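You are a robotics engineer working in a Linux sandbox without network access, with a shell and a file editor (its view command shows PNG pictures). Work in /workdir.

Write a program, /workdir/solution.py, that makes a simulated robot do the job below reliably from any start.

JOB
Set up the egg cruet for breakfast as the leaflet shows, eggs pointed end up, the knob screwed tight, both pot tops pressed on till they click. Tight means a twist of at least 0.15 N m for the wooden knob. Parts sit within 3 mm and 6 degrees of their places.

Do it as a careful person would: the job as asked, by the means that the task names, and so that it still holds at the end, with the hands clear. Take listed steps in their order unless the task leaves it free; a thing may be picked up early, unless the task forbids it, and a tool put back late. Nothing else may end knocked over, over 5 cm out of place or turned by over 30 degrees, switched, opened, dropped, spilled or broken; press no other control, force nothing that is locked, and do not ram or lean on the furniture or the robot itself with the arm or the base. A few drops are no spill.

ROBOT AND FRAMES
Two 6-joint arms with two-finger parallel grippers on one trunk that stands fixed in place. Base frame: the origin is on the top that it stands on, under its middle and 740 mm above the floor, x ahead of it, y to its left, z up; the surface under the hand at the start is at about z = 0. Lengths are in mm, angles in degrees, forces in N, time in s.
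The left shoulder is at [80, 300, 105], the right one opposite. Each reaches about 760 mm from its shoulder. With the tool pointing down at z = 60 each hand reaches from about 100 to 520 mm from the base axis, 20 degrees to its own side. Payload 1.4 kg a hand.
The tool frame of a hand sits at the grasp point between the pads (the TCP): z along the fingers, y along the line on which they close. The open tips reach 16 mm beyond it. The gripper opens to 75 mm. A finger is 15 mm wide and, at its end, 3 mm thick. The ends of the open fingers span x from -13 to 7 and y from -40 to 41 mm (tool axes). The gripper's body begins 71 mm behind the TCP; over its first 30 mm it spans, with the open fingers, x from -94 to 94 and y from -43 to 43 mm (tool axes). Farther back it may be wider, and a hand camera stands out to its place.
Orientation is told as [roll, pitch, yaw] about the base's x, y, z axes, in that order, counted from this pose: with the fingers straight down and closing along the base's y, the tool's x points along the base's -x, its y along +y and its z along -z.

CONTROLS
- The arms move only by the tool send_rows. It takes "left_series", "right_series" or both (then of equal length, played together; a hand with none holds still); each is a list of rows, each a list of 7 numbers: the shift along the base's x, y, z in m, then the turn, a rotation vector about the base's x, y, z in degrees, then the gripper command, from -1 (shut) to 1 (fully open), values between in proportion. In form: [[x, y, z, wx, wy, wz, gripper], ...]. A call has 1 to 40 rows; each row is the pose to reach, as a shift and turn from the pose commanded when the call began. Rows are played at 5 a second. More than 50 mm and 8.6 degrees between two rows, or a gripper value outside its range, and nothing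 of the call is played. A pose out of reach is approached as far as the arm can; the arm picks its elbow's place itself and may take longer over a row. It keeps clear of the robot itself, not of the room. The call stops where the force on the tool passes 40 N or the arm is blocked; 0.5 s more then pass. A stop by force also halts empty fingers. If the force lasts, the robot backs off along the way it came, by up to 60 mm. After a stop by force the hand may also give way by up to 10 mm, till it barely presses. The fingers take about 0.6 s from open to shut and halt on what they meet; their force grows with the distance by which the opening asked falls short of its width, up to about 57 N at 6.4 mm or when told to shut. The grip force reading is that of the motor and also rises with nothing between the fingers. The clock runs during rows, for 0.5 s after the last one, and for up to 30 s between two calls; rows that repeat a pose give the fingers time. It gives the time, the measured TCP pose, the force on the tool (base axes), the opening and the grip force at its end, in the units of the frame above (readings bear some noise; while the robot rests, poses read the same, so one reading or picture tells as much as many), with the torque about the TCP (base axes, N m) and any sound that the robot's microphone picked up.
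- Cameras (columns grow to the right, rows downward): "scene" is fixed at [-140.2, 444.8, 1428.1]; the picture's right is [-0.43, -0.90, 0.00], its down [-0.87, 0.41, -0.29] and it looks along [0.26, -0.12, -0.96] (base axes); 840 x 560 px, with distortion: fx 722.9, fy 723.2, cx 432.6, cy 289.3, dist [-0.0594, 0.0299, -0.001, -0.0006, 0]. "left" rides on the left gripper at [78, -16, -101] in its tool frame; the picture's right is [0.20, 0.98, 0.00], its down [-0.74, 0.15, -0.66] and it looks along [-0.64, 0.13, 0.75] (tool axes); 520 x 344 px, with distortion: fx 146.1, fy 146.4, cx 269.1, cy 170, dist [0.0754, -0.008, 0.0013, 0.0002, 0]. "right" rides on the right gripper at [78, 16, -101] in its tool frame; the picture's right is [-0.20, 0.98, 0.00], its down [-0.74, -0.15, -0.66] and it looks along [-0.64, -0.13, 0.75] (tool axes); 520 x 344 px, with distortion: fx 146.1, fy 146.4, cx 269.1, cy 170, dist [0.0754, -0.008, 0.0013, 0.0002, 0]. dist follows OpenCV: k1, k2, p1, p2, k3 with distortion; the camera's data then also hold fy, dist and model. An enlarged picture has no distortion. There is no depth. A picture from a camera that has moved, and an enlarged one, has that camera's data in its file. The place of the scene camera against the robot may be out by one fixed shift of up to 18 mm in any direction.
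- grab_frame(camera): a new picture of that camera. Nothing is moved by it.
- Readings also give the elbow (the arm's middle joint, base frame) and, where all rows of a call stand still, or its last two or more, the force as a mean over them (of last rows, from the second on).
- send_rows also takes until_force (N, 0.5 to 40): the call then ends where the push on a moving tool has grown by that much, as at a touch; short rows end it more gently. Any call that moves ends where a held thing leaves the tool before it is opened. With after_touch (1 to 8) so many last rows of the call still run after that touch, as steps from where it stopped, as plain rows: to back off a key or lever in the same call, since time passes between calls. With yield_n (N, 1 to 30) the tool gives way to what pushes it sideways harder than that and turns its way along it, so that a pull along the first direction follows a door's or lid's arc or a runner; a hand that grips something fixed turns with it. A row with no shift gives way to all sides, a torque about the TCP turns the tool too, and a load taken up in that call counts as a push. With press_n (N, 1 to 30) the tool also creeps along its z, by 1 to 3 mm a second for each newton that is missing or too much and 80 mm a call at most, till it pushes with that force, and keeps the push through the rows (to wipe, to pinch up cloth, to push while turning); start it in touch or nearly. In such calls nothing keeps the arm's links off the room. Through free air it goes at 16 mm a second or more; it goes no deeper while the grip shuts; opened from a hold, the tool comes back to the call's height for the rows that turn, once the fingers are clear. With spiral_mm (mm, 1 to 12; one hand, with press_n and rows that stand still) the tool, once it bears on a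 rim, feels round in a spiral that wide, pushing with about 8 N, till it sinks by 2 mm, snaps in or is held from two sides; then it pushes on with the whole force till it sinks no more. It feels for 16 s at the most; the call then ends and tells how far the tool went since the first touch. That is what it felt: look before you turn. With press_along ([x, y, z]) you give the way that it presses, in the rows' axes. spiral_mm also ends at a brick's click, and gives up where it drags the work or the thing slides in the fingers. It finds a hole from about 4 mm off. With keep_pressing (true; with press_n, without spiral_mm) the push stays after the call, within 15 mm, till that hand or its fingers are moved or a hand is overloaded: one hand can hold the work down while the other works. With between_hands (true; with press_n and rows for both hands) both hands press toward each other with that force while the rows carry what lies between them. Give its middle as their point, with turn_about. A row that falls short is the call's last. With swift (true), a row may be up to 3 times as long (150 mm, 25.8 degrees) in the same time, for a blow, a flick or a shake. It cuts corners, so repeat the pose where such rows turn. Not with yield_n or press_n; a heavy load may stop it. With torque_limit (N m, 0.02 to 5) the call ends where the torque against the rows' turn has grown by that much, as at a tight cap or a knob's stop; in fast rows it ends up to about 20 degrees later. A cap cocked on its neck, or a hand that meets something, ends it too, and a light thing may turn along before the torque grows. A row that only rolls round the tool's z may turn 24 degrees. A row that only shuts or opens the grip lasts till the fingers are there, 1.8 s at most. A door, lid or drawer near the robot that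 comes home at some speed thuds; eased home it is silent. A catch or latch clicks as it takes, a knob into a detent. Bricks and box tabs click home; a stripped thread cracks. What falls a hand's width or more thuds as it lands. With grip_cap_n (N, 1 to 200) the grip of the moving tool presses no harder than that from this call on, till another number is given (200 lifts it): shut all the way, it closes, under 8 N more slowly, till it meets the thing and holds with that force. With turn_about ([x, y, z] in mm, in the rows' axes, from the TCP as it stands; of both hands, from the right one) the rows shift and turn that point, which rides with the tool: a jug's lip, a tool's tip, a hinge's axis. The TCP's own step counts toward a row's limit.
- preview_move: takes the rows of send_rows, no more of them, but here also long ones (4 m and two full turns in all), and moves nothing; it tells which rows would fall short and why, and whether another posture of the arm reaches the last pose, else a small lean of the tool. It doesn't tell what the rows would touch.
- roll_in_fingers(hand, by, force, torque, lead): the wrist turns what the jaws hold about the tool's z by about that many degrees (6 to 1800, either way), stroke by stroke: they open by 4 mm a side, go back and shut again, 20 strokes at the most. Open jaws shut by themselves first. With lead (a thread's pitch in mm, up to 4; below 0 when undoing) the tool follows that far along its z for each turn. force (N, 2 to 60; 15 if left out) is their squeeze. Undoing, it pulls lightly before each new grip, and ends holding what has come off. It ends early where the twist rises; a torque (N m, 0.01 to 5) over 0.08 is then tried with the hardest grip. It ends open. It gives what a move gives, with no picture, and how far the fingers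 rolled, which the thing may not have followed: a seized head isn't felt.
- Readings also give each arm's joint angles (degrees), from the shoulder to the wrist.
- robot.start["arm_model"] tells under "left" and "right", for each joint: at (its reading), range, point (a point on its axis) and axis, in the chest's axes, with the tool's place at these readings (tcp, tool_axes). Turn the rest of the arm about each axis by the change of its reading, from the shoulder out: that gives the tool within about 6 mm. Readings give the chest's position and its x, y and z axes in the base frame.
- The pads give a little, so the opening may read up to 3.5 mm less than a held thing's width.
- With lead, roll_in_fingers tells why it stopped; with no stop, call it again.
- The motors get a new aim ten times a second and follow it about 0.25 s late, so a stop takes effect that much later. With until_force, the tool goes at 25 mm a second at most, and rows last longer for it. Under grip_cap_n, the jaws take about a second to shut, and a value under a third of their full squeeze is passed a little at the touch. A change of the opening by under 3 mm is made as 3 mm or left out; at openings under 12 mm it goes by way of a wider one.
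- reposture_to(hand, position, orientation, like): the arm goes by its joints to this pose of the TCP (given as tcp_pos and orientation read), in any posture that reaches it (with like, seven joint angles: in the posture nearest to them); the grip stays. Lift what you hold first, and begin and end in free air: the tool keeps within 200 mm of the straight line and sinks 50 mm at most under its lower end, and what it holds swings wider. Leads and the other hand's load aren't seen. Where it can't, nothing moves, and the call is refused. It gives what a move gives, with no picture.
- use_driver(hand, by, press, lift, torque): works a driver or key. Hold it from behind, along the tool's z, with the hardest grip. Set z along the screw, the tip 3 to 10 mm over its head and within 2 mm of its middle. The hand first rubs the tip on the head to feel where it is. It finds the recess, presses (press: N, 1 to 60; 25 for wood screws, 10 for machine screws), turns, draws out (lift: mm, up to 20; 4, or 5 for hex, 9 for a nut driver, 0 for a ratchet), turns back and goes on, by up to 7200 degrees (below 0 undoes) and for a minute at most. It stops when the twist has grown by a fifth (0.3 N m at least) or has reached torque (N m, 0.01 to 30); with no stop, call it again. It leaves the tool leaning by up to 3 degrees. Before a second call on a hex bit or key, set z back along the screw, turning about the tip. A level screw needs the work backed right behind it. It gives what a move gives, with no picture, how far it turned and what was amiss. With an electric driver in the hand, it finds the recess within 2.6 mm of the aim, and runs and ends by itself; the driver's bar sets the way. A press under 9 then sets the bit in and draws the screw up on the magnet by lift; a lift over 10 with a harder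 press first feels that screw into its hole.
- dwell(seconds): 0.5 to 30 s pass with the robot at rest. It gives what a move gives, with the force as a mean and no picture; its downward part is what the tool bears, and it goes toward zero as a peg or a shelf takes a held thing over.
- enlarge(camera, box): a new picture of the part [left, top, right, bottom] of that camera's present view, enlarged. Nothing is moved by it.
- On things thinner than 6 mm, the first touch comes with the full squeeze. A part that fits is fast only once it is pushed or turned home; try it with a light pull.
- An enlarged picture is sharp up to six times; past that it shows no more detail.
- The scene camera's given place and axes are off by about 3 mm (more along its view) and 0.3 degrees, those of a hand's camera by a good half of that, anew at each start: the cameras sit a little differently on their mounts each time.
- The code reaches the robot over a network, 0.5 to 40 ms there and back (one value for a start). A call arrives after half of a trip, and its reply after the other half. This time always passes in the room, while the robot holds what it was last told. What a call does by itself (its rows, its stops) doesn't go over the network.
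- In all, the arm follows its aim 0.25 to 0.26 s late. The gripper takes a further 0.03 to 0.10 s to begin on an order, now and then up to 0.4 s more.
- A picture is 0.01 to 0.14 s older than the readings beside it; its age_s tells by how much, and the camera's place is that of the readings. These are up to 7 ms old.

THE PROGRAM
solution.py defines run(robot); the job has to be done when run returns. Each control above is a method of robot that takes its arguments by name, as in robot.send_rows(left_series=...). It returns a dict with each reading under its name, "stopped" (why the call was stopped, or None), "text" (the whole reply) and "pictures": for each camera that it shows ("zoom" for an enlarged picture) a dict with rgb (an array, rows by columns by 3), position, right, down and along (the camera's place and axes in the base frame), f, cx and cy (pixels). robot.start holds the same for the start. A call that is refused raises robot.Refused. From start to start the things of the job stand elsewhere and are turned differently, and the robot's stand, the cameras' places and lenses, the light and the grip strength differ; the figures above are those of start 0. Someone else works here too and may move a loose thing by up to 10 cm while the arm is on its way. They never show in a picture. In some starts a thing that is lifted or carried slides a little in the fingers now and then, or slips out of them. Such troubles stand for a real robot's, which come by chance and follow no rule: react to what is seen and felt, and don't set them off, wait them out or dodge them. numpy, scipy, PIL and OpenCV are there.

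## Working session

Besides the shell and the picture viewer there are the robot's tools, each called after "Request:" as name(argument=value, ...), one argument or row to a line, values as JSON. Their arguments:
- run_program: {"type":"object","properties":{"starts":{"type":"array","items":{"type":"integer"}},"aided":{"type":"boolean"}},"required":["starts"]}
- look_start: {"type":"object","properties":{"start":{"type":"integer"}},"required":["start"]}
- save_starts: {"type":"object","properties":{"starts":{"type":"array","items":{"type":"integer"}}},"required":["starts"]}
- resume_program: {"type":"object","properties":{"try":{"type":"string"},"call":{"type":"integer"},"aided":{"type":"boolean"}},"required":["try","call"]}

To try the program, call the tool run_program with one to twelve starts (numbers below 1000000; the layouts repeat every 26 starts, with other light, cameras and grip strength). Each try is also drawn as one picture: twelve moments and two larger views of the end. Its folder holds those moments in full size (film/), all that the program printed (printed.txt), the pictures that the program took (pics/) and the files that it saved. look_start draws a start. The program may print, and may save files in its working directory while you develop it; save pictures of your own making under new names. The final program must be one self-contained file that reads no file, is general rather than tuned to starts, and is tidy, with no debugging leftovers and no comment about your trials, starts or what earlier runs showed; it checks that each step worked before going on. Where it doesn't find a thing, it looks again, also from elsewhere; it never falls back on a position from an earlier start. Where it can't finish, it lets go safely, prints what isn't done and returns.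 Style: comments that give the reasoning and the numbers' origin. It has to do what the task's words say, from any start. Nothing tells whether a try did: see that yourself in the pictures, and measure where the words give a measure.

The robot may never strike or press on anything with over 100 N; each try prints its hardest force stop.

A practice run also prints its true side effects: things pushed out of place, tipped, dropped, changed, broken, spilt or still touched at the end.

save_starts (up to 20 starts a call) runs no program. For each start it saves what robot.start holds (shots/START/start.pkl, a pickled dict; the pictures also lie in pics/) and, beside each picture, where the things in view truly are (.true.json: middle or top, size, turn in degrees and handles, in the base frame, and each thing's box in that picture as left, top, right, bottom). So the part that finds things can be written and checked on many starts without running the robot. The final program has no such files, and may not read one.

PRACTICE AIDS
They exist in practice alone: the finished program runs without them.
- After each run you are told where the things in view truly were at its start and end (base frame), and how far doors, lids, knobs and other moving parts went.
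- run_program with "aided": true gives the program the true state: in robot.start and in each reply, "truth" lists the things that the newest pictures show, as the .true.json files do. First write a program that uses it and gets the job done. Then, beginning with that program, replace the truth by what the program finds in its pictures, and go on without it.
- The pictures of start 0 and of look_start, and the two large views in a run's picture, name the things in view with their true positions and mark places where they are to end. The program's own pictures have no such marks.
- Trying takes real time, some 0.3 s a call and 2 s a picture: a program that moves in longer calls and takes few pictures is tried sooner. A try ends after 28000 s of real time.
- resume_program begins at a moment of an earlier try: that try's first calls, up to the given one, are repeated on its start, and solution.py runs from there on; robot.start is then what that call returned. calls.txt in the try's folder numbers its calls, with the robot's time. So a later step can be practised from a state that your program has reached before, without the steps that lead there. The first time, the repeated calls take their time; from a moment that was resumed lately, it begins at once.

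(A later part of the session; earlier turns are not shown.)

```bash
cd /workdir && cat src/e_scene.py src/f_bench.py
```

```text
# ---------------------------------------------------------------- searching pictures

LARGE = ("base", "tray", "leaflet", "block")
ROUND = ("column", "cup", "egg", "nest", "pot", "top", "knob")
# The tilts at which a part comes to rest when it is not standing, worked out from its outline.
LYING = {"column": (93,), "cup": (80, 180), "egg": (92,), "pot": (90,), "top": (90, 180), "knob": (90,),
         "spoon": (90, -90), "gallery": (161,)}
# Wide bounds on `Picture.colours`, lower and upper, for the things that may look so. Bare metal mirrors the trays.
PALETTE = {
    ("tray",): ((-1.5, 0.08, -0.05), (0.4, 0.6, 0.4)),
    ("block",): ((-1.5, 0.08, 0.16), (0.5, 0.7, 1.0)),
    ("leaflet",): ((-0.3, -0.08, -0.12), (1.5, 0.2, 0.2)),
    ("egg",): ((-0.9, 0.15, 0.12), (0.9, 0.8, 0.8)),
    ("cup",): ((-1.6, -3.0, -0.4), (0.5, -0.2, 0.2)),
    ("knob",): ((-3.0, 0.03, -0.15), (-0.35, 0.6, 0.4)),
    ("top", "silver"): ((-0.85, -0.14, -0.18), (1.5, 0.27, 0.4)),
    ("top", "gold"): ((-1.1, -0.05, 0.35), (1.5, 0.5, 3.0)),
    ("column", "spoon"): ((-1.6, -0.2, -0.2), (1.5, 0.45, 0.5)),
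    ("base", "gallery", "pot"): ((-3.0, -0.12, -0.2), (1.5, 0.27, 0.27)),
}
CELL = 24.0
TABLE = grid(np.arange(-24, 560, CELL), np.arange(-720, 721, CELL), 0)


def suits(kind, colours):
    return np.any([((colours > low) & (colours < high)).all(-1) for kinds, (low, high) in PALETTE.items() if kind in kinds], axis=0)


def box_around(picture, points, least):
    """The part of a picture that holds the points: of the picture's shape, and at least `least` pixels wide."""
    pixels = np.clip(picture.project(points), 0, picture.size)
    size = picture.size * min(1.0, max(least / picture.size[0], *(1.15 * np.ptp(pixels, axis=0) / picture.size)))
    corner = np.clip((pixels.min(0) + pixels.max(0) - size) / 2, 0, picture.size - size)
    return np.r_[corner, corner + size].astype(int).tolist()


def close_box(picture, points):
    """A box around the points that gives up to 3.5 pixels a mm; enlarging is sharp up to six times."""
    scale = picture.f[0] / picture.camera.local(points)[:, 2].mean()
    return box_around(picture, points, picture.size[0] * max(scale / 3.5, 1 / 6))


def tiles_over(picture, cells):
    """Boxes to enlarge, with the table cells that each shows whole, at about 1.2 pixels a mm."""
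    if not len(cells):
        return
    scale = picture.f[0] / np.median(picture.camera.local(cells)[:, 2])
    size = picture.size * np.clip(scale / 1.2, 1 / 6, 0.6)
    corners = grid(*[np.linspace(0, 1, 21)] * 2) * (picture.size - size)
    pixels = np.clip(picture.project(cells[:, None] + grid((-36, 36), (-36, 36), (0, 50))), 0, picture.size)
    shows = ((pixels.min(1) >= corners[:, None] - 1) & (pixels.max(1) <= corners[:, None] + size + 1)).all(-1)
    while shows.sum(1).max() > 2:
        best = np.argmax(shows @ (1 / np.sqrt(shows.sum(0) + 1)))
        yield np.r_[corners[best], corners[best] + size].astype(int).tolist(), cells[shows[best]]
        shows[:, shows[best]] = False


@functools.lru_cache(maxsize=None)
def extent(kind):
    return np.array([np.min([s.low for s in SHAPES[kind]], axis=0), np.max([s.high for s in SHAPES[kind]], axis=0)])


def size_of(kind):
    return np.ptp(extent(kind), axis=0)


@functools.lru_cache(maxsize=None)
def resting(kind, tilt):
    """The pose of a thing that rests at this tilt with its middle over the origin."""
    pose = turn(Y, float(tilt))
    if tilt and kind in LYING:
        pose[:3, 3] = -carry(pose, extent(kind)).mean(0)
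        pose[2, 3] -= carry(pose, np.concatenate([s.start for s in SHAPES[kind]]))[:, 2].min()
    return pose


def search(picture, kind, solids, tilt, cells):
    """Slides a thing's outline over the table cells in every turn. Returns the best scores and their poses."""
    size = size_of(kind).max()
    around = cells[:, None] + grid(*[np.linspace(-1, 1, 5) * max(size / 4, 14)] * 2, 12)
    cells = cells[suits(kind, picture.colours(around)).sum(1) > 2]
    if not len(cells):
        return []
    step = 6.0 if kind in LARGE else 2.0
    period = 360 if tilt % 180 or solids != SHAPES[kind] else 0 if kind in ROUND else 90 if kind == "gallery" else 180
    yaws = np.linspace(0, period, int(np.radians(period) * size / 3 / step) + 1, endpoint=False)
    offsets = grid(*[np.arange(step - CELL, CELL, 2 * step) / 2] * 2, 0)
    span = min(np.median(norm(cells - picture.camera.p, axis=1)) / 7, 100 * step)
    patches = np.unique(np.round(cells[:, :2] / span), axis=0, return_inverse=True)[1].ravel()
    hits = []
    for patch in range(patches.max() + 1):
        spots = (cells[patches == patch, None] + offsets).reshape(-1, 3)
        middle = spots.mean(0)
        scale = picture.f[0] / picture.camera.local(middle)[2]
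        slides = np.float32(np.c_[np.ones(len(spots)), picture.project(spots) - picture.project(middle), spots - middle])
        scores = np.zeros((len(yaws), len(spots)))
        for k, yaw in enumerate(yaws):
            probe = Thing(kind, frame(middle) @ turn(Z, yaw) @ resting(kind, tilt), solids=solids)
            edges = Edges(picture, [probe], [], max(size * scale / 14, 2.0))
            if len(edges.owner) > 15:
                # Perspective makes the outline grow and shear as it slides.
                points = np.vstack([edges.world(), middle])
                flow = picture.project(points + np.eye(3)[:, None]) - picture.project(points)
                effects = [edges.pixels, *np.eye(2)[:, None] + 0 * edges.pixels, *flow[:, :-1] - flow[:, -1:]]
                pixels = np.tensordot(slides, np.float32(effects), 1)
                scores[k] = edges.support(pixels, 2 if step * scale < 3.5 else 3) * min(1.0, len(edges.owner) / 30)
        for _ in range(3):
            k, i = np.unravel_index(np.argmax(scores), scores.shape)
            hits.append((scores[k, i], frame(spots[i]) @ turn(Z, yaws[k]) @ resting(kind, tilt)))
            scores[:, norm(spots - spots[i], axis=1) < size / 2] = 0.0
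    return hits
# ---------------------------------------------------------------- what lies on the table

# In the order of searching: what is large or has a colour of its own comes first and explains edges away for the rest.
WANTED = {"base": 1, "tray": 2, "leaflet": 1, "block": 1, "cup": 4, "egg": 4, "gallery": 1, "column": 1, "pot": 2,
          "top": 2, "knob": 1, "spoon": 4}
# These are only in the way, and are not missed if they can't be made out.
SCENERY = ("nest", "leaflet")
# Two of a kind, and which of their colour figures is the greater for the second: brightness or yellowness.
PAIRS = {"pot": ("pepper", "salt", 0), "top": ("silver", "gold", 2)}
# By how many degrees a part may turn in the fingers between two looks, about the tool's axes. An egg's turn hardly shows.
LOOSENESS = {"egg": (0.1, 0.1, 0.0), "gallery": (0.7, 3.0, 2.0), "spoon": (3.0, 3.0, 2.0)}


def resting_doubt(thing, mm):
    """A thing that stands on something known can only be off along the table, and in its turn if that shows."""
    spin = min(130 / np.abs(thing.R @ size_of(thing.kind))[:2].max(), 3.0)
    if thing.kind in LYING and tilt_of(thing.pose) > 3:
        return mm * np.array([1, 1, 0.6, spin, spin, spin])
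    return mm * np.array([1, 1, 0, 0, 0, spin * (thing.kind not in ROUND)])


def gauge(arm, picture):
    """Finds how the held part sits in the fingers, unless the picture shows it just as before.

    A bright part mirrors what it nears, and edges behind it then pass for its own. So only the first three
    pictures of a grip count, and they count together, as the part stays while the background changes.
    """
    picture = copy.copy(picture)
    picture.camera = Thing("camera", arm.mount)
    part, hand = Thing(arm.held.kind, arm.in_hand), Thing("hand", solids=hand_solids(arm.width), margin=0.5)
    doubt = np.eye(6)
    doubt[:3, 3:] = np.radians(np.cross(np.eye(3), part.p)).T
    doubt *= (1.0, 0.3, 1.0) + LOOSENESS.get(part.kind, (0.7, 3.0, 0.0))
    part.doubt = doubt / 1000
    unmoved = fit([picture], [part], [hand], [part], (0.8,))
    part.doubt = doubt * (4 if unmoved < 0.3 else 1.5)
    hunt([picture], part, [hand])
    arm.held.score, arm.held.count = max(part.score, unmoved), part.count
    say("  held %.2f %.2f" % (unmoved, part.score), "SLID" * int(part.score > unmoved + 0.15 and len(arm.album) > 0), change(arm.in_hand, part.pose), arm.width)  #DEV
    if part.score > unmoved + 0.15 or not arm.album:
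        arm.album, arm.in_hand = [], part.pose
    if len(arm.album) < 3:
        arm.album.append(picture)
        part.pose, part.doubt = arm.in_hand, doubt
        fit(arm.album, [part], [hand], [part], (3.0, 2.5, 1.5, 0.8))
        arm.in_hand = part.pose
    arm.held.pose = arm.tool @ arm.in_hand


def middle_of(kind, pose):
    return carry(pose, extent(kind)).mean(0)


def alike(find, known):
    """Whether a find is too near a known thing of its kind, or too like its counterpart in colour, to be another one."""
    kind = find.kind
    return (norm(middle_of(kind, find.pose) - middle_of(kind, known.pose)) < 0.8 * np.median(size_of(kind))
            or kind in PAIRS and abs(find.colour - known.colour)[PAIRS[kind][2]] < 0.25)


class Bench:
    """The arms and the things, kept up to date with the cameras."""

    def __init__(self, robot):
        self.robot = robot
        self.arms = [Arm(robot, hand) for hand in SIDE]
        self.stand, self.table = Thing("stand", margin=5.0), Thing("table")
        self.eye = Thing("camera", camera_pose(robot.start["pictures"]["scene"]))
        self.parts = [Thing(kind, name=name) for kind, number in WANTED.items() for name in PAIRS.get(kind, [kind] * number)[:number]]
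        for part in self.parts:
            part.known = False
        self.vacated, self.shunned, self.ring_shades = [], [], []
        self.busy, self.tight = (None, None), False

    @property
    def things(self):
        return [t for t in self.parts if t.root.known]

    @property
    def missing(self):
        return [t for t in self.parts if not t.known and t.kind not in SCENERY]

    def all(self, kind):
        return [t for t in self.things if kind in (t.kind, t.name)]

    def one(self, kind):
        return next(t for t in self.parts if kind in (t.kind, t.name))

    def other(self, arm):
        return self.arms[arm is self.arms[0]]

    def perch(self, thing):
        """A seat just where the thing is now."""
        host, depth = (thing.seat.host, thing.seat.depth) if thing.seat else (self.table, 0.0)
        return Seat(host, inv(host.pose) @ thing.pose, depth)

    def holes(self):
        """The block's holes, for a spoon with its hollow toward the robot."""
        return [Seat(self.one("block"), frame((0, y, 76.0 - COLLAR)), COLLAR) for y in (-75, -25, 25, 75)]

    def steps(self):
        """The leaflet, picture by picture: a part's name and its seats."""
        base, white = self.one("base"), RING_X * np.sign(np.median(self.ring_shades or [1.0]))
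        yield "column", [Seat(base, shift(Z, PLATE), ROD_TOP - PLATE)]
        yield "cup", [Seat(base, frame(p), 13.0) for p in grid((PEG_XY, -PEG_XY), (PEG_XY, -PEG_XY), PLATE)]
        yield "salt", [Seat(base, frame((white, 0, PLATE)), 9.2)]
        yield "pepper", [Seat(base, frame((-white, 0, PLATE)), 9.2)]
        yield "silver", [Seat(self.one("salt"), shift(Z, 46.0), 8.0)]
        yield "gold", [Seat(self.one("pepper"), shift(Z, 46.0), 8.0)]
        yield "egg", [Seat(cup, shift(Z, 25.5), 19.5) for cup in self.parts if cup.kind == "cup"]
        yield "gallery", [Seat(base, shift(Z, 96.0), ROD_TOP - 96.0)]
        yield "knob", [Seat(base, shift(Z, KNOB_HOME), ROD_TOP - KNOB_HOME)]
        yield "spoon", [Seat(self.one("gallery"), turn(Z, 90.0 * k) @ frame((-SLOT_X, 0, 6.0 - COLLAR)), COLLAR) for k in range(4)]

    def racks(self, part):
        """The empty seats in which a part that can't stand by itself may wait."""
        if part.kind == "spoon":
            seats = dict(self.steps())["spoon"] + self.holes()
            seats = [Seat(s.host, s.local @ turn(Z, way), s.depth) for s in seats for way in (0.0, 180.0)]
        else:
            seats = [Seat(nest, np.eye(4), 12.0) for nest in self.all("nest") if part.kind == "egg"]
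        return [s for s in seats if self.vacant(s, part)]

    def vacant(self, seat, part):
        return all(t is part or norm(t.p - seat.pose[:3, 3]) > 20 for t in self.all(part.kind))

    def floor(self, points):
        """The points set down on the table, a tray or the base's plate."""
        points = points * (1, 1, 0)
        for thing in self.all("tray") + self.all("base"):
            inside = (np.abs(thing.local(points)) < extent(thing.kind)[1])[..., :2].all(-1)
            points = points + inside[..., None] * Z * (PLATE if thing.kind == "base" else TRAY_FLOOR)
        return points

    def lose(self, thing):
        say("LOST", thing.name, thing.p, thing.score, thing.count)  #DEV
        self.vacated.append((thing.kind, thing.pose))
        if thing.kind == "tray" or thing.root.kind == "nest":
            # Nests are part of their tray and too faint to be found, but for the eggs in them.
            self.parts = [t for t in self.parts if t.kind != "nest" or any(egg.root is t for egg in self.all("egg") if egg is not thing)]
        thing.known, thing.seat, thing.parent = False, None, None

    def picture(self, name, camera, box=None):
        if box is None:
            return Picture(self.robot.grab_frame(camera=name)["pictures"][name], camera)
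        return Picture(self.robot.enlarge(camera=name, box=box)["pictures"]["zoom"], camera)

    def remoteness(self, points):
        """How far points are outside the likely zone: around trays and base, and around where a missing thing last was."""
        zones = [(t.p, 350) for t in self.all("tray") + self.all("base")]
        zones += [(np.array([330, y, 0]), 350) for y in (-330, 0, 330) if len(zones) < 3]
        zones += [(t.p, 150) for t in self.missing if t.p.any()]
        return np.maximum(np.min([norm((points - centre)[..., :2], axis=-1) - radius for centre, radius in zones], axis=0), 0)

    def scan(self, name, whole, cells, screens, thorough):
        """Searches table cells for the missing things: large ones in a camera's whole picture, the rest in enlarged tiles."""
        around = TABLE[(cKDTree(cells).query(TABLE)[0] < 120) & whole.holds(whole.project(TABLE))]
        for kind in LARGE:
            self.recognise(kind, name, whole, [(whole, around)], screens, thorough)
        if name == "scene" or self.missing:
            cells = cells[thorough | (self.remoteness(cells) == 0)]
            tiles = [(self.picture(name, whole.camera, box), some) for box, some in tiles_over(whole, cells)]
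            if name == "scene":
                self.align_eye([whole] + [tile for tile, _ in tiles], screens)
            for kind in [k for k in WANTED if k not in LARGE]:
                self.recognise(kind, name, whole, tiles, screens, thorough)

    def candidates(self, part, tilts, tiles, screens):
        """Where the tiles seem to show the part, with all that sits in it; the most convincing first."""
        kind = part.kind
        riders = [t for t in self.parts if t.seat and t.root is part]
        solids = part.solids + [s.carried(inv(part.pose) @ t.pose) for t in riders for s in t.solids]
        # What has gone astray may also sit in a seat.
        seats = [s for s in dict(self.steps()).get(part.name, []) if self.vacant(s, part)] + self.racks(part)
        seats = [s for s in seats if s.host.root.known and any(k == kind for k, _ in self.vacated)]
        hits, tried = [], []
        for picture, cells in tiles:
            # The leaflet stands behind the base; elsewhere, walls and doors look much like it.
            cells = self.floor(cells[(kind != "leaflet") | (norm(cells - self.one("base").p - 200 * X, axis=1) < 160)])
            hits += [(*hit, None, picture) for tilt in tilts for hit in search(picture, kind, solids, tilt, cells)]
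            hits += [(1.0, s.pose, s, picture) for s in seats if picture.holds(picture.project(s.pose[:3, 3]), 30)]
        for score, pose, seat, picture in sorted(hits, key=lambda hit: -hit[0]):
            if score < 0.15 or len(tried) > WANTED[kind] * len(tilts) + len(seats) + 8:
                break
            thing = Thing(kind, pose, solids=solids)
            body = thing.skin(max(4.0, size_of(kind).max() // 20))
            body = thing.world(0.7 * body + 0.3 * body.mean(0))
            if any(norm(change(t.pose, pose) * (1, 1, 1, 0.2, 0.2, 0.2)) < size_of(kind).max() / 4 for t in tried):
                continue
            seen = picture.shows(body + 3 * Z, screens)
            if seen.mean() < 0.3 or (not seat and any((t.distance(body + 3 * Z) < -0.5).mean() > 0.06 for t in self.things)):
                continue
            thing.seat, thing.colour = seat, np.median(picture.colours(body[seen]), axis=0)
            if riders or suits(kind, thing.colour):
                thing.doubt = resting_doubt(thing, 1.0 if seat else 4.0) * (1, 1, 0, 0, 0, 1) + (0, 0, 6.0 * (kind in LARGE), 0, 0, 0)
                self.rate(thing, picture, screens, (2.0, 1.2, 0.8))
                tried.append(thing)
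        return sorted(tried, key=lambda t: -t.score)

    def rate(self, thing, picture, screens, blur):
        """Fits a find and scores it, about 1 for a true one. Edges that are hidden or belong to a known thing prove nothing."""
        fit([picture], [thing], screens, [thing], blur)
        edges, explained = Edges(picture, [thing], screens), cKDTree(Edges(picture, self.things + [self.stand], [], 2.0).pixels)
        new = (explained.query(edges.pixels)[0] > 2.0).sum() / max(len(Edges(picture, [thing], []).owner), 20)
        thing.score = (thing.score + edges.weakest_support()) * min(1.0, new / 0.6) if new else 0.0

    def recognise(self, kind, name, whole, tiles, screens, thorough):
        """Searches for the missing things of one kind. A `thorough` search takes less for granted and accepts more."""
        wanted = [t for t in self.parts if t.kind == kind and not t.known]
        astray = [pose for k, pose in self.vacated if k == kind]
        if not wanted or (kind == "leaflet" and not self.all("base")):
            return
        # Only the knob is laid out on its side, and spoons stand in their block; what has gone astray may lie anyhow.
        tilts = {"leaflet": (30,), "spoon": ()}.get(kind, (0,)) + LYING.get(kind, ()) * bool(thorough or astray or kind == "knob")
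        screens, close_ups = screens + self.things, []
        found = [t for t in self.candidates(wanted[0], tilts, tiles, screens) if t.score > 0.55][:len(wanted) * len(tilts) + 3]
        first = {t: t.score for t in found}  #DEV
        for thing in found:
            if kind not in LARGE:
                # Only a closer picture tells a standing part from a lying one, or from a chance pattern.
                points = thing.world(thing.skin(4.0))
                close = next((p for p in close_ups if p.holds(p.project(points), 20).all()), None)
                close_ups.append(close or self.picture(name, whole.camera, close_box(whole, points)))
                thing.doubt = resting_doubt(thing, 2.0) + np.array([0, 0, 1.5, 4, 4, 0]) * bool(astray and not thing.seat)
                self.rate(thing, close_ups[-1], screens, (4.0, 2.5, 1.5, 0.8))
            thing.score -= self.remoteness(thing.p) / 1000 + 0.05 * (kind in LYING and tilt_of(thing.pose) > 30)
            thing.score -= 0.15 * sum(norm(change(pose, thing.pose) * (1, 1, 1, 0.3, 0.3, 0.3)) < 12 for pose in astray)
        found.sort(key=lambda t: -t.score)
        if found:  #DEV
            say("cand", kind, *[f'{first[t]:.2f}>{t.score:.2f}@{t.p[0]:.0f},{t.p[1]:.0f}/{tilt_of(t.pose):.0f}' for t in found])  #DEV
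            self.robot.cands(kind, found, len(wanted))  #DEV
        for thing in found:
            if wanted and thing.score > (0.62 if thorough else 0.75) and not any(alike(thing, t) for t in self.all(kind)):
                self.adopt(wanted.pop(0), thing)
        if kind in PAIRS and not wanted and not any(t.seat for t in self.all(kind)):
            *names, telling = PAIRS[kind]
            for thing, label in zip(sorted(self.all(kind), key=lambda t: t.colour[telling]), names):
                thing.name = label

    def adopt(self, part, found):
        """Takes a find for a missing part. What sits in the part has moved with it."""
        upright, pose = tilt_of(found.pose) < 5, found.pose
        if upright:
            pose = frame(middle_of(part.kind, pose) - middle_of(part.kind, np.eye(4))) @ turn(Z, yaw_of(pose))
        if not found.seat:
            lowest = carry(pose, np.concatenate([s.start for s in part.solids]))[:, 2].min()
            pose = shift(Z, self.floor(middle_of(part.kind, pose))[2] - lowest * (part.kind in LYING) - pose[2, 3] * (part.kind in LARGE)) @ pose
        if part.kind == "tray":
            for thing in [t for t in self.things if found.distance(t.p + 2 * Z) < 0 and t.root.p[2] < 1]:
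                thing.pose = shift(Z, TRAY_FLOOR) @ thing.pose
        if part.kind in ("base", "block") and part.R[:, 0] @ pose[:3, 0] < 0:
            pose = pose @ turn(Z, 180.0)
        move = pose @ inv(part.pose)
        for rider in [t for t in self.parts if t.root is part]:
            rider.pose = move @ rider.pose
        part.known, part.seat, part.colour, part.doubt = True, found.seat, found.colour, resting_doubt(part, 2.5)
        if part.kind == "egg" and tilt_of(pose) < 60 and not part.seat:
            nest = Thing("nest", frame(self.floor(part.world(20 * Z))), (2.5, 2.5, 0, 0, 0, 0))
            self.parts = [t for t in self.parts if t.kind != "nest" or norm(t.p - nest.p) > 30] + [nest]
            part.seat, part.doubt = Seat(nest, inv(nest.pose) @ pose, 12.0), part.doubt * (not upright)
        if part.kind == "block" and not any(k == "spoon" for k, _ in self.vacated):
            for spoon, hole in zip([t for t in self.missing if t.kind == "spoon"], self.holes()):
                spoon.known, spoon.seat, spoon.pose, spoon.doubt = True, hole, hole.pose, resting_doubt(spoon, 1.0)

    def align_eye(self, pictures, screens):
        """Fits the scene camera to the known things.

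        At first it sets the frame itself, but its given height may be 18 mm off; how large the things look tells by how much.
        Later the hands know better, and it shows what has been moved meanwhile.
        """
        loose = [t for t in self.things if not t.seat and all(arm.held is not t for arm in self.arms)]
        if loose and self.arms[0].sightings:
            self.eye.doubt = np.array([10.0, 10.0, 10.0, 0.4, 0.4, 0.4])
            fit(pictures, loose, screens + self.things, [self.eye], (10, 7, 5, 3, 2))
            say("recheck", *[f'{t.name}{t.score:.2f}' for t in loose])  #DEV
            for thing in loose:
                if thing.count > 30 and thing.score < 0.2 and thing.kind not in SCENERY:
                    self.lose(thing)
        elif loose and not self.eye.doubt.any():
            self.eye.doubt = np.array([0, 0, 10.0, 0.2, 0.2, 0])
            for thing in self.things:
                thing.doubt, thing.parent = resting_doubt(thing, 10.0), thing.seat and thing.root
            fit(pictures, loose, screens + self.things, [self.eye] + loose, (5, 3, 2, 1.2, 0.8))
            for thing in self.things:
                thing.doubt = resting_doubt(thing, 1.5)
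            say("eye", self.eye.p - self.robot.start["pictures"]["scene"]["position"], np.array([t.score for t in loose]))  #DEV

    def find_fingers(self, arm):
        """The camera sits some millimetres off its given place; the open fingers show by how much."""
        camera = Thing("camera", arm.mount, (2.5, 2.5, 2.5, 0, 0, 0))
        whole = Picture(self.robot.start["pictures"][arm.hand], camera)
        close = self.picture(arm.hand, camera, box_around(whole, grid((-10, 8), (-50, 50), (20, -15)), 90))
        roots = Thing("hand", solids=[box(40, 70, -40, -22, at=(-30, 0, 0))])
        if fit([close], fingertips(arm.width), [roots], [camera], (8, 6, 4, 3, 2, 1, 0.7)) > 0.55:
            arm.mount = camera.pose
            return True
        return False

    def look(self, arm, *details):
        """Fits the camera's pose, the things in view and the held one to a new picture, and notes what has gone.

        Each of the details, a set of points, gets an enlarged picture too. Returns the pictures and what hides things.
        """
        self.robot.state(self, "look", arm.hand, details)  #DEV
        camera, held = arm.camera(), arm.held
        wide = self.picture(arm.hand, camera)
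        hand = Thing("hand", solids=hand_solids(arm.width), margin=0.5)
        screens = [hand, self.stand, self.other(arm).body(self.other(arm).q)] + [held] * bool(held)
        things = [t for t in self.things if t not in (held, self.other(arm).held)]
        for thing in things + screens:
            thing.parent = camera if thing in (held, hand) else thing.seat and thing.root
        expected = camera.pose

        def attempt(swivel, blur=(3.0, 2.0, 1.0)):
            camera.pose = frame(arm.tool[:3, 3], rot(swivel)) @ frame(-arm.tool[:3, 3]) @ expected
            hand.pose = camera.pose @ inv(arm.mount)
            if held:
                held.pose = hand.pose @ arm.in_hand
            return fit([wide], things, screens, [camera], blur) if blur else 0.0

        attempt(np.zeros(3), ())
        bare, novice = not things or len(Edges(wide, things, screens).owner) < 100, len(arm.sightings) < 3
        if not bare and (novice or attempt(np.zeros(3)) < 0.45):
            attempt(np.zeros(3), ())
            swivels = [np.zeros(3)] + swivel_search(wide, things, screens, arm.tool[:3, 3], 8.0 if novice else 2.0)
            if attempt(max(swivels, key=attempt)) < 0.25 and novice:
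                raise Lost(f"the {arm.hand} camera does not show what it should")
        pictures = [wide] + [self.picture(arm.hand, camera, box_around(wide, points, 120)) for points in details]
        score = 0  #DEV
        if things:
            fit(pictures, things, screens, [camera] + things, (3.0, 2.0, 1.2, 0.8) if details else (2.0, 1.2, 0.8))
            score = sum(t.score * t.count for t in things) / max(sum(t.count for t in things), 1)  #DEV
            arm.learn(camera)
        for thing in things:
            # Halved certainty, since the things' errors are not independent; and never quite certain.
            thing.doubt = np.minimum(thing.doubt, np.maximum(2 * np.sqrt(np.diag(thing.covariance)), resting_doubt(thing, 0.5)))
        say("look", arm.hand, "%.2f" % score, "BARE" * bare, "cam", change(expected @ inv(arm.mount), arm.tool), *[f'{t.name}{t.score:.2f}/{t.count:.0f}' for t in things if t.count > 12 and t.score < 0.35])  #DEV
        if held:
            gauge(arm, pictures[-1])
        self.robot.fitted(pictures, things + [held] * bool(held), screens)  #DEV
        self.compare_rings(wide, screens + things)
        for thing in sorted(things, key=lambda t: t.seat is not None):
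            if thing.root.known and thing.count > 12 and thing.score < 0.28 and norm(thing.p - camera.p) < 380:
                self.second_look(arm.hand, wide, thing, screens + self.things)
        return pictures, screens

    def second_look(self, name, wide, thing, screens):
        """A thing's edges were not where they should be: is it only a little off, too hidden to tell, or gone?"""
        points = thing.world(thing.skin(6.0))
        if thing.kind in SCENERY or wide.shows(points, [s for s in screens if s.root is not thing]).mean() < 0.3:
            return
        pictures = [wide, self.picture(name, wide.camera, box_around(wide, points, 130))]
        placed = thing.seat and thing.root.kind == "base"
        double = Thing(thing.kind, thing.pose, resting_doubt(thing, 0.7 if placed else 4.0))
        hunt(pictures, double, [s for s in screens if s is not thing])
        thing.score = double.score
        say("  second look", thing.name, double.score, double.count, change(thing.pose, double.pose))  #DEV
        if double.count > 30 and double.score < (0.18 if placed else 0.3):
            self.lose(thing)
        elif not placed:
            move = double.pose @ inv(thing.pose)
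            for rider in [thing] if thing.kind == "spoon" else [t for t in self.things if t.root is thing.root]:
                rider.pose = move @ rider.pose

    def compare_rings(self, picture, screens):
        """Notes how much lighter the ring on the base's +x side looks than the other; shine misleads a single picture."""
        base = self.one("base")
        rings = [base.world(skin(solid, 3.0)) + 0.6 * Z for solid in SHAPES["base"][3:5]]
        seen = [picture.shows(ring, [s for s in screens if s is not base]) for ring in rings]
        if base.known and min(s.mean() for s in seen) > 0.4 and not any(pot.seat for pot in self.all("pot")):
            self.ring_shades.append(np.subtract(*[np.median(picture.colours(r[s])[:, 0]) for r, s in zip(rings, seen)]))
```

```bash
cd /workdir && cat src/g_plan.py src/h_scout.py; cat dev/tip.py
```

```text
# ---------------------------------------------------------------- choosing grips and ways

Grip = collections.namedtuple("Grip", "height depth squeeze")
# How high on a part the pads meet it, how far beyond the TCP they do so, and their force in N.
GRIPS = {
    "column": Grip(40.5, 6.0, 25),
    "cup": Grip(43.0, 6.0, 15),
    "egg": Grip(24.3, 10.0, 6),
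    "pot": Grip(33.0, 6.0, 20),
    "top": Grip(10.0, 9.5, 30),
    "gallery": Grip(14.5, 10.5, 30),
    "knob": Grip(21.5, 7.0, 15),
    "spoon": Grip(89.7, 5.0, 20),
}
HOVER = 10.0  # how far over a seat's mouth a part is carried
HOP = 8.0  # what setting a part down on the way costs, on the scale of `grip_costs`


def grip_pose(kind, heading, lean):
    return shift(Z, GRIPS[kind].height) @ aim(np.asarray(heading, float), lean) @ frame((1.0, 0, -GRIPS[kind].depth))


def grips_of(kind):
    """Tool poses in the part's frame. Those in one row are the same to the part, by its symmetry."""
    headings = {"gallery": [[0, 90, 180, 270]], "spoon": [[0], [90], [180], [270]]}.get(kind, [range(0, 360, 15)])
    leans = [*range(-45, 56, 5)] + [-135, -120, -105, -90, -75, -60, 65, 75, 90, 105, 120, 135] * (kind != "spoon")
    return np.array([grip_pose(kind, row, lean) for row in headings for lean in leans])


def width_at(kind, grip):
    return {"column": 23.0, "gallery": 21.1}.get(kind) or size_of(kind)[int(abs(grip[1, 1]) > 0.7)]


def opening_for(kind, grip, spare):
    return min(round(width_at(kind, grip) + 2 * spare), 75)


def rise_for(kind):
    """How far the hand must rise from its grip for the fingertips to pass over the part."""
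    return size_of(kind)[2] - GRIPS[kind].height - GRIPS[kind].depth + 26.0


def posture_costs(arm, q):
    spare, room = arm.slack(q), own_room(q)
    return np.where((spare < 2) | (room < 8), np.inf, np.maximum(8 - spare, 0) / 3 + np.maximum(35 - room, 0) / 6)


def drawn_out(arm, seat, slant, height):
    """The motion that draws a part so high out of its seat, leaning toward the arm by `slant` degrees as it comes free."""
    mouth = seat.pose[:3, 3] + seat.depth * Z
    # The wrist needs about a degree of lean for each 5 mm of height.
    lean = np.maximum(slant + (np.asarray(height) - seat.depth) / 5, 0) * (slant > 0)
    return frame(mouth) @ turn(unit(np.cross(mouth - arm.foot[:3, 3], Z)), lean) @ shift(Z, height) @ frame(-mouth)


def best_slant(arm, kind, seat, tools):
    """The slant at which to leave or enter a seat, and its cost. Only the gallery's short, roomy slots allow any."""
    slants = np.array([0.0, 1.5, 4.0, 6.5] if seat.host.kind == "gallery" else [0.0])
    tops = [drawn_out(arm, seat, slant, max(rise_for(kind), seat.depth + HOVER)) @ tools for slant in slants]
    costs = np.array([posture_costs(arm, arm.joints(top)) + slant ** 2 / 12 for top, slant in zip(tops, slants)])
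    return slants[costs.argmin(0)], costs.min(0)


def grip_costs(arm, kind, grips, seat, relief, spare, shunned):
    """How awkward each grip is for a part in this seat: about 1 for a small drawback, infinite if it can't be done."""
    pose, depth = seat.pose, seat.depth
    tools = pose @ grips
    q = arm.joints(tools)
    cost = np.maximum(posture_costs(arm, q), best_slant(arm, kind, seat, tools)[1])
    if kind == "knob" and depth:
        # It must be turned clockwise a little, three headings, before the thread holds it.
        cost[np.isinf([np.roll(cost, k, axis=1) for k in (1, 2, 3)]).any(0)] = np.inf
    # At 15 degrees of lean the camera sees both the foot of a part and the place under it.
    lean = np.degrees(np.arctan2(-tools[..., 2, 0], -tools[..., 2, 2]))
    cost += np.abs(lean - 15) ** 1.5 / 150 + (q[..., 5] / 110) ** 2
    # Held by its faces, a spoon shows the camera only its edge.
    cost += 2.0 * (kind == "spoon") * np.abs(grips[..., 0, 1])
    cost += np.where(np.abs(tools[..., 2, 1]) > 0.2, np.inf, 100 * tools[..., 2, 1] ** 2)
    for hand, tool in shunned:
        cost += 5.0 * (hand == arm.hand) * np.exp(-(change(tool, tools) ** 2).sum(-1) / 30 ** 2)
    for row in np.flatnonzero(np.isfinite(cost).any(1)):
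        able = np.isfinite(cost[row])
        hand = hand_points(opening_for(kind, grips[row, 0], spare))
        points = carry(tools[row, able], hand)
        for margin, price in ((2, np.inf), (6, 2.5), (12, 1.0)):
            cost[row, able] += np.where(relief.gap(points, margin).min(-1) < -1.0, price, 0)
        cost[row, able] += np.maximum(14 - relief.gap(points[:, hand[:, 2] < -15], 6).min(-1), 0).clip(0, 14) / 4
        # The robot keeps its hands well away from the mast at the origin; the other arm's shoulder can't be swung aside.
        cost[row, able] += np.maximum(110 - norm(points[..., :2], axis=-1).min(-1), 0) / 10
        cost[row, able] += np.where(norm(points[..., :2] - arm.foot[:2, 3] * (1, -1), axis=-1).min(-1) < 110, np.inf, 0)
        # The camera must see the mouth of the seat from above it, and the part as it is gripped.
        lens = (tools[row, able] @ arm.mount)[:, :3, 3]
        for eye, mark in ((lens + (depth + 5) * Z, pose[:3, 3] + (depth + 6) * Z), (lens, tools[row, able, :3, 3])):
            sight = mark + np.linspace(0.13, 1, 30)[:, None, None] * (eye - mark)
            cost[row, able] += 1.5 * (relief.gap(sight, 2).min(0) < 0) + 1.0 * (relief.gap(sight, 6).min(0) < 0)
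    return cost


Move = collections.namedtuple("Move", "cost thing goal arm grip seat grip_there")


def plan(bench, thing, goal):
    """The first move of the best chain of moves that brings the thing to its goal."""
    relief, grips = Relief([t for t in bench.things if t is not thing] + [bench.stand]), grips_of(thing.kind)

    def costs(seat, spare):
        return np.array([grip_costs(arm, thing.kind, grips, seat, relief, spare, bench.shunned) for arm in bench.arms])

    here = np.full((2,) + grips.shape[:2], np.inf)
    for a, arm in enumerate(bench.arms):
        if arm.held is thing:
            # The grip as it truly is takes the place of the one most like it.
            row, column = np.unravel_index(np.argmin(norm(rotvec(grips @ arm.in_hand), axis=-1)), grips.shape[:2])
            grips[row], here[a, row] = grips[row] @ inv(arm.in_hand @ grips[row, column]), 0.0
    if np.isinf(here).all():
        here = costs(bench.perch(thing), 8.0)
    seats, there = [goal], costs(goal, 6.0)[None]
    if (here.min(-1) + there.min(-1)).min() > HOP + 1:
        seats += bench.relays(thing, relief)
        there = np.array([there[0]] + [costs(s, 8.0) for s in seats[1:]])
    best = there.min(-1)
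    links = (best[:, None] + best).min((2, 3)) + HOP
    to_go = np.where(np.arange(len(seats)) == 0, 0.0, np.inf)
    for _ in range(3):
        to_go = np.minimum(to_go, (links + to_go).min(1))
    total = here.min(-1) + best + to_go[:, None, None]
    s, a, row = np.unravel_index(np.argmin(total), total.shape)
    return Move(total.min(), thing, goal, bench.arms[a], grips[row, here[a, row].argmin()], seats[s], grips[row, there[s, a, row].argmin()])


def posture(swing, reach=250.0, height=220.0, heading=0.0, lean=25.0):
    return joints_for(turn(Z, swing) @ frame((reach, 0, height)) @ aim(heading, lean))


def way_to(bench, arm, goal):
    """Corners of the shortest clear way to the joint angles `goal`, through poses above and around both ends."""
    relief = Relief([t for t in bench.things if t is not arm.held] + [bench.stand])
    other = bench.other(arm).body(bench.other(arm).q)
    points = np.r_[hand_points(round(arm.width)), carry(arm.in_hand, arm.held.skin(4.0)) if arm.held else hand_points(round(arm.jaws))[:80]]

    def around(q):
        tool, (ahead, across, _) = arm.tool_at(q), rot(q[0] * Z).T
        shifts = grid((0, -70), (0, -60, 60), (0, 25, 60, 105, 160))[1:] @ [ahead, across, Z]
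        # A hand that leans farther reaches higher.
        tries = arm.joints(frame(tool[:3, 3] + shifts[:, None], rot(np.outer((0, -12, -25, -45), across)) @ tool[:3, :3]))
        return [row[able][0] for row, able in zip(tries, arm.slack(tries) > 1) if able.any()] + [posture(q[0], height=270.0, lean=30.0)]

    nodes = np.array([arm.q, goal] + around(arm.q) + around(goal))
    # The ends may be tight; what counts is that the way from them, and straight over them, is no tighter.
    ends = carry(arm.tool_at(nodes[:2]), points)
    leeway = {margin: np.minimum(relief.gap(ends, margin + 2) - 1, least) for margin, least in ((0, 4.0), (6, 2.0))}

    def toll(a, b):
        q, at = rows_along(nodes[[a, b]], 0.25), [k for k in (a, b) if k < 2]
        swept = carry(arm.tool_at(q), points)
        over = np.abs(swept - ends[:, None])[..., :2].max(-1) < 4
        over[at] = True
        if (any((relief.gap(swept, margin) < np.where(over, least[:, None], 4.0).min(0)).any() for margin, least in leeway.items())
                or own_room(q).min() < (own_room(nodes[:2]) - 2)[at].min(initial=25.0) or other.distance(swept[::3, ::5]).min() < 25):
            return np.inf
        return 1.0 * (relief.gap(swept, 12).min(1) < 6).sum() + 0.35 * (relief.gap(swept, 24).min(1) < 18).sum()

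    lengths, weighed = np.abs(nodes[:, None] - nodes).max(-1) / 60 + 0.3, set()
    while True:
        total, before = dijkstra(lengths, indices=0, return_predecessors=True)
        if np.isinf(total[1]):
            raise Trouble(f"no clear way for the {arm.hand} hand")
        route = [1]
        while route[0]:
            route.insert(0, before[route[0]])
        legs = set(zip(route, route[1:])) - weighed
        if not legs:
            return nodes[route]
        for leg in legs:
            lengths[leg] += toll(*leg)
        weighed |= legs
# ---------------------------------------------------------------- moving about and looking around

class Scout(Bench):
    def travel(self, arm, goal):
        self.follow(arm, way_to(self, arm, goal))

    def follow(self, arm, corners):
        say("travel", arm.hand, len(corners), corners[-1].round())  #DEV
        arrived = arm.play(rows_along(corners, 0.7 if arm.held else 1.0))
        arm.rest = np.eye(4)
        if not arrived:
            raise Trouble(f"the {arm.hand} hand was stopped on its way: {arm.reply['stopped']}")
        if np.abs(arm.q - corners[-1]).max() > 6:
            raise Trouble(f"the {arm.hand} hand did not get where it was sent")

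    def park(self, arm):
        goal = posture(55.0 * SIDE[arm.hand])
        if np.abs(arm.q - goal).max() > 10:
            self.travel(arm, goal)

    def calibrate(self, arm):
        """Looks at the known things from four unlike postures, which tells most of the arm's errors."""
        offsets = np.array([t.p for t in self.things if t.kind != "leaflet"] + [(330, 0, 0)]) - arm.foot[:3, 3]
        x, y, _ = np.exp(-norm(offsets, axis=1) / 120) @ offsets
        swing, fingers = np.clip(np.degrees(np.arctan2(y, x)), -45, 45), False
        for by, reach, heading, lean in ((0, 260, 0, 20), (-15, 280, 50, 35), (15, 330, -50, 35), (0, 380, 0, 25)):
            self.travel(arm, posture(swing + by, reach, 190.0, heading, lean))
            fingers = fingers or self.find_fingers(arm)
            try:
                self.look(arm)
            except Lost:
                continue
        say("errors", fingers, arm.errors)  #DEV

    def scene_scans(self, thorough):
        """Searches with the scene camera, the arms swung aside one way and then another. Returns which cells it saw."""
        whole = Picture(self.robot.start["pictures"]["scene"], self.eye)
        searched = np.zeros(len(TABLE), bool)
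        for _ in range(3):
            left = ~searched & whole.shows(TABLE + 15 * Z, [self.stand] + self.all("leaflet")) & (thorough | (self.remoteness(TABLE) == 0))
            cells, parks = TABLE[left], {}
            for arm in self.arms:
                choices = [posture(swing * SIDE[arm.hand]) for swing in (55, 35, 75, 15, 95, -5, 115, -35)]
                parks[arm] = min(choices, key=lambda q: arm.body(q).hides(cells + 15 * Z, self.eye.p) @ (1 + 2 * (cells[:, 0] > 180)))
            bodies = [arm.body(q) for arm, q in parks.items()]
            corners = cells[:, None] + grid((-15, 15), (-15, 15), 15)
            searched[left] = whole.shows(corners.reshape(-1, 3), bodies).reshape(-1, 4).all(1)
            if (searched & left).sum() < 12:
                break
            for arm in sorted(self.arms, key=lambda a: -parks[a][0] * SIDE[a.hand]):
                self.travel(arm, parks[arm])
            self.scan("scene", self.picture("scene", self.eye), TABLE[searched & left], [self.stand] + bodies, thorough)
            if not self.missing:
                break
        return searched

    def in_range(self, picture, screens):
        """Which table cells a hand camera shows well enough to search them."""
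        inside = picture.holds(picture.project(TABLE + 20 * Z), 25)
        return inside & picture.shows(TABLE + 20 * Z, screens) & (norm(TABLE - picture.camera.p, axis=1) < 420)

    def hand_scan(self, arm, cells, thorough):
        (wide,), screens = self.look(arm)
        cells = TABLE[cells & self.in_range(wide, screens)]
        if len(cells):
            self.scan(arm.hand, wide, cells, screens, thorough)

    def sweep(self, hope, thorough):
        """Searches with the hand cameras, first where `hope`, a weight for each table cell, is greatest."""
        stations, shows = [], []
        for arm, swing, reach, heading in itertools.product(self.arms, range(-45, 116, 20), (220, 330), (0, -65, 65)):
            q = posture(swing * SIDE[arm.hand], reach, 175.0, heading, 15.0)
            picture = Picture(self.robot.start["pictures"][arm.hand], Thing("camera", arm.tool_at(q) @ arm.mount))
            hand = Thing("hand", arm.tool_at(q), solids=hand_solids(arm.width), margin=8.0)
            if np.isfinite(posture_costs(arm, q)) and not arm.held:
                stations.append((arm, q))
                shows.append(self.in_range(picture, [hand, self.stand] + self.things))
        shows, times = np.array(shows), np.zeros(len(TABLE))
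        for _ in range(10 if thorough else 6):
            best = np.argmax(shows @ (hope * 0.1 ** times))
            arm, q = stations[best]
            self.park(self.other(arm))
            self.travel(arm, q)
            self.hand_scan(arm, times < 3, thorough)
            if not self.missing:
                break
            times += shows[best]
            shows[best] = False

    def survey(self, nearby=None):
        """Finds what is missing: with the camera of a hand that is `nearby`, then the scene camera, then both hands'."""
        self.robot.state(self, "bring", "survey")  #DEV
        if nearby and self.missing:
            self.hand_scan(nearby, cKDTree([t.p * (1, 1, 0) for t in self.missing]).query(TABLE)[0] < 150, False)
            if not self.missing:
                return
        for thorough in (False, True):
            searched = self.scene_scans(thorough)
            say("missing", [t.name for t in self.missing])  #DEV
            if not all(arm.sightings for arm in self.arms):
                for arm in self.arms:
                    self.park(self.other(arm))
                    self.calibrate(arm)
                # The scene camera set the frame that everything is known in; the arms tell where the robot stands in it.
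                self.stand.pose = frame(np.mean([arm.errors[:3] for arm in self.arms], axis=0) * (1, 1, 0))
            if self.missing:
                unseen = ~searched | np.any([t.hides(TABLE + 20 * Z, self.eye.p) for t in self.things], axis=0)
                landmarks = [t.p for t in self.missing if t.p.any()] or [t.p for t in self.all("tray")] + [(330, 0, 0)]
                self.sweep((0.15 + unseen) * np.exp(-(cKDTree(landmarks).query(TABLE)[0] / (300 + 200 * thorough)) ** 2), thorough)
            self.robot.state(self, "bring", "surveyed")  #DEV
            if not self.missing:
                return
        raise Hopeless("found no " + ", ".join(t.name for t in self.missing))
# tip.py RUN calls...: the held spoon's tip, in a window fixed to the hand
__name__='x'
exec(open('/workdir/dev/sh.py').read())
run=sys.argv[1];L,P=load(run);F={s[0]:s for s in states(run) if s[1]=='fitted'};ims=[];ims2=[];lab=[];c0=None
for a in sys.argv[2:]:
    n,_,(k,cam,hand),T=F[min(x for x in F if x>=int(a))];c=Thing('camera',cam);T=[Thing(t[0],t[1]) for t in T]
    p=[p for p in P.values() if p['call']<=n][-1];pic=Picture(p,c)
    sp=min([t for t in T if t.kind=='spoon'],key=lambda t:norm(t.world([0,0,90])-hand[:3,3]))
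    if c0 is None: v=c.local(sp.p);c0=v[:2]/v[2]
    f=1600.;u=(grid(range(240),range(200))[:,::-1]-(100,120))/f+c0
    m=(u*pic.f+pic.centre).reshape(240,200,2).astype(np.float32)
    rgb=cv2.remap(pic.rgb,m,None,cv2.INTER_CUBIC)
    v=Picture(dict(rgb=rgb,f=f,cx=100.5-c0[0]*f,cy=120.5-c0[1]*f),c)
    ims.append(((rgb[:,:,::-1]/255)**.75*255).astype(np.uint8));ims2.append(overlay(v,T,[],sp=4,gamma=.75,col=(0,255,0)));lab.append('%d z%.1f'%(n,sp.p[2]))
out(ims+ims2,len(ims),1,lab+lab)
```

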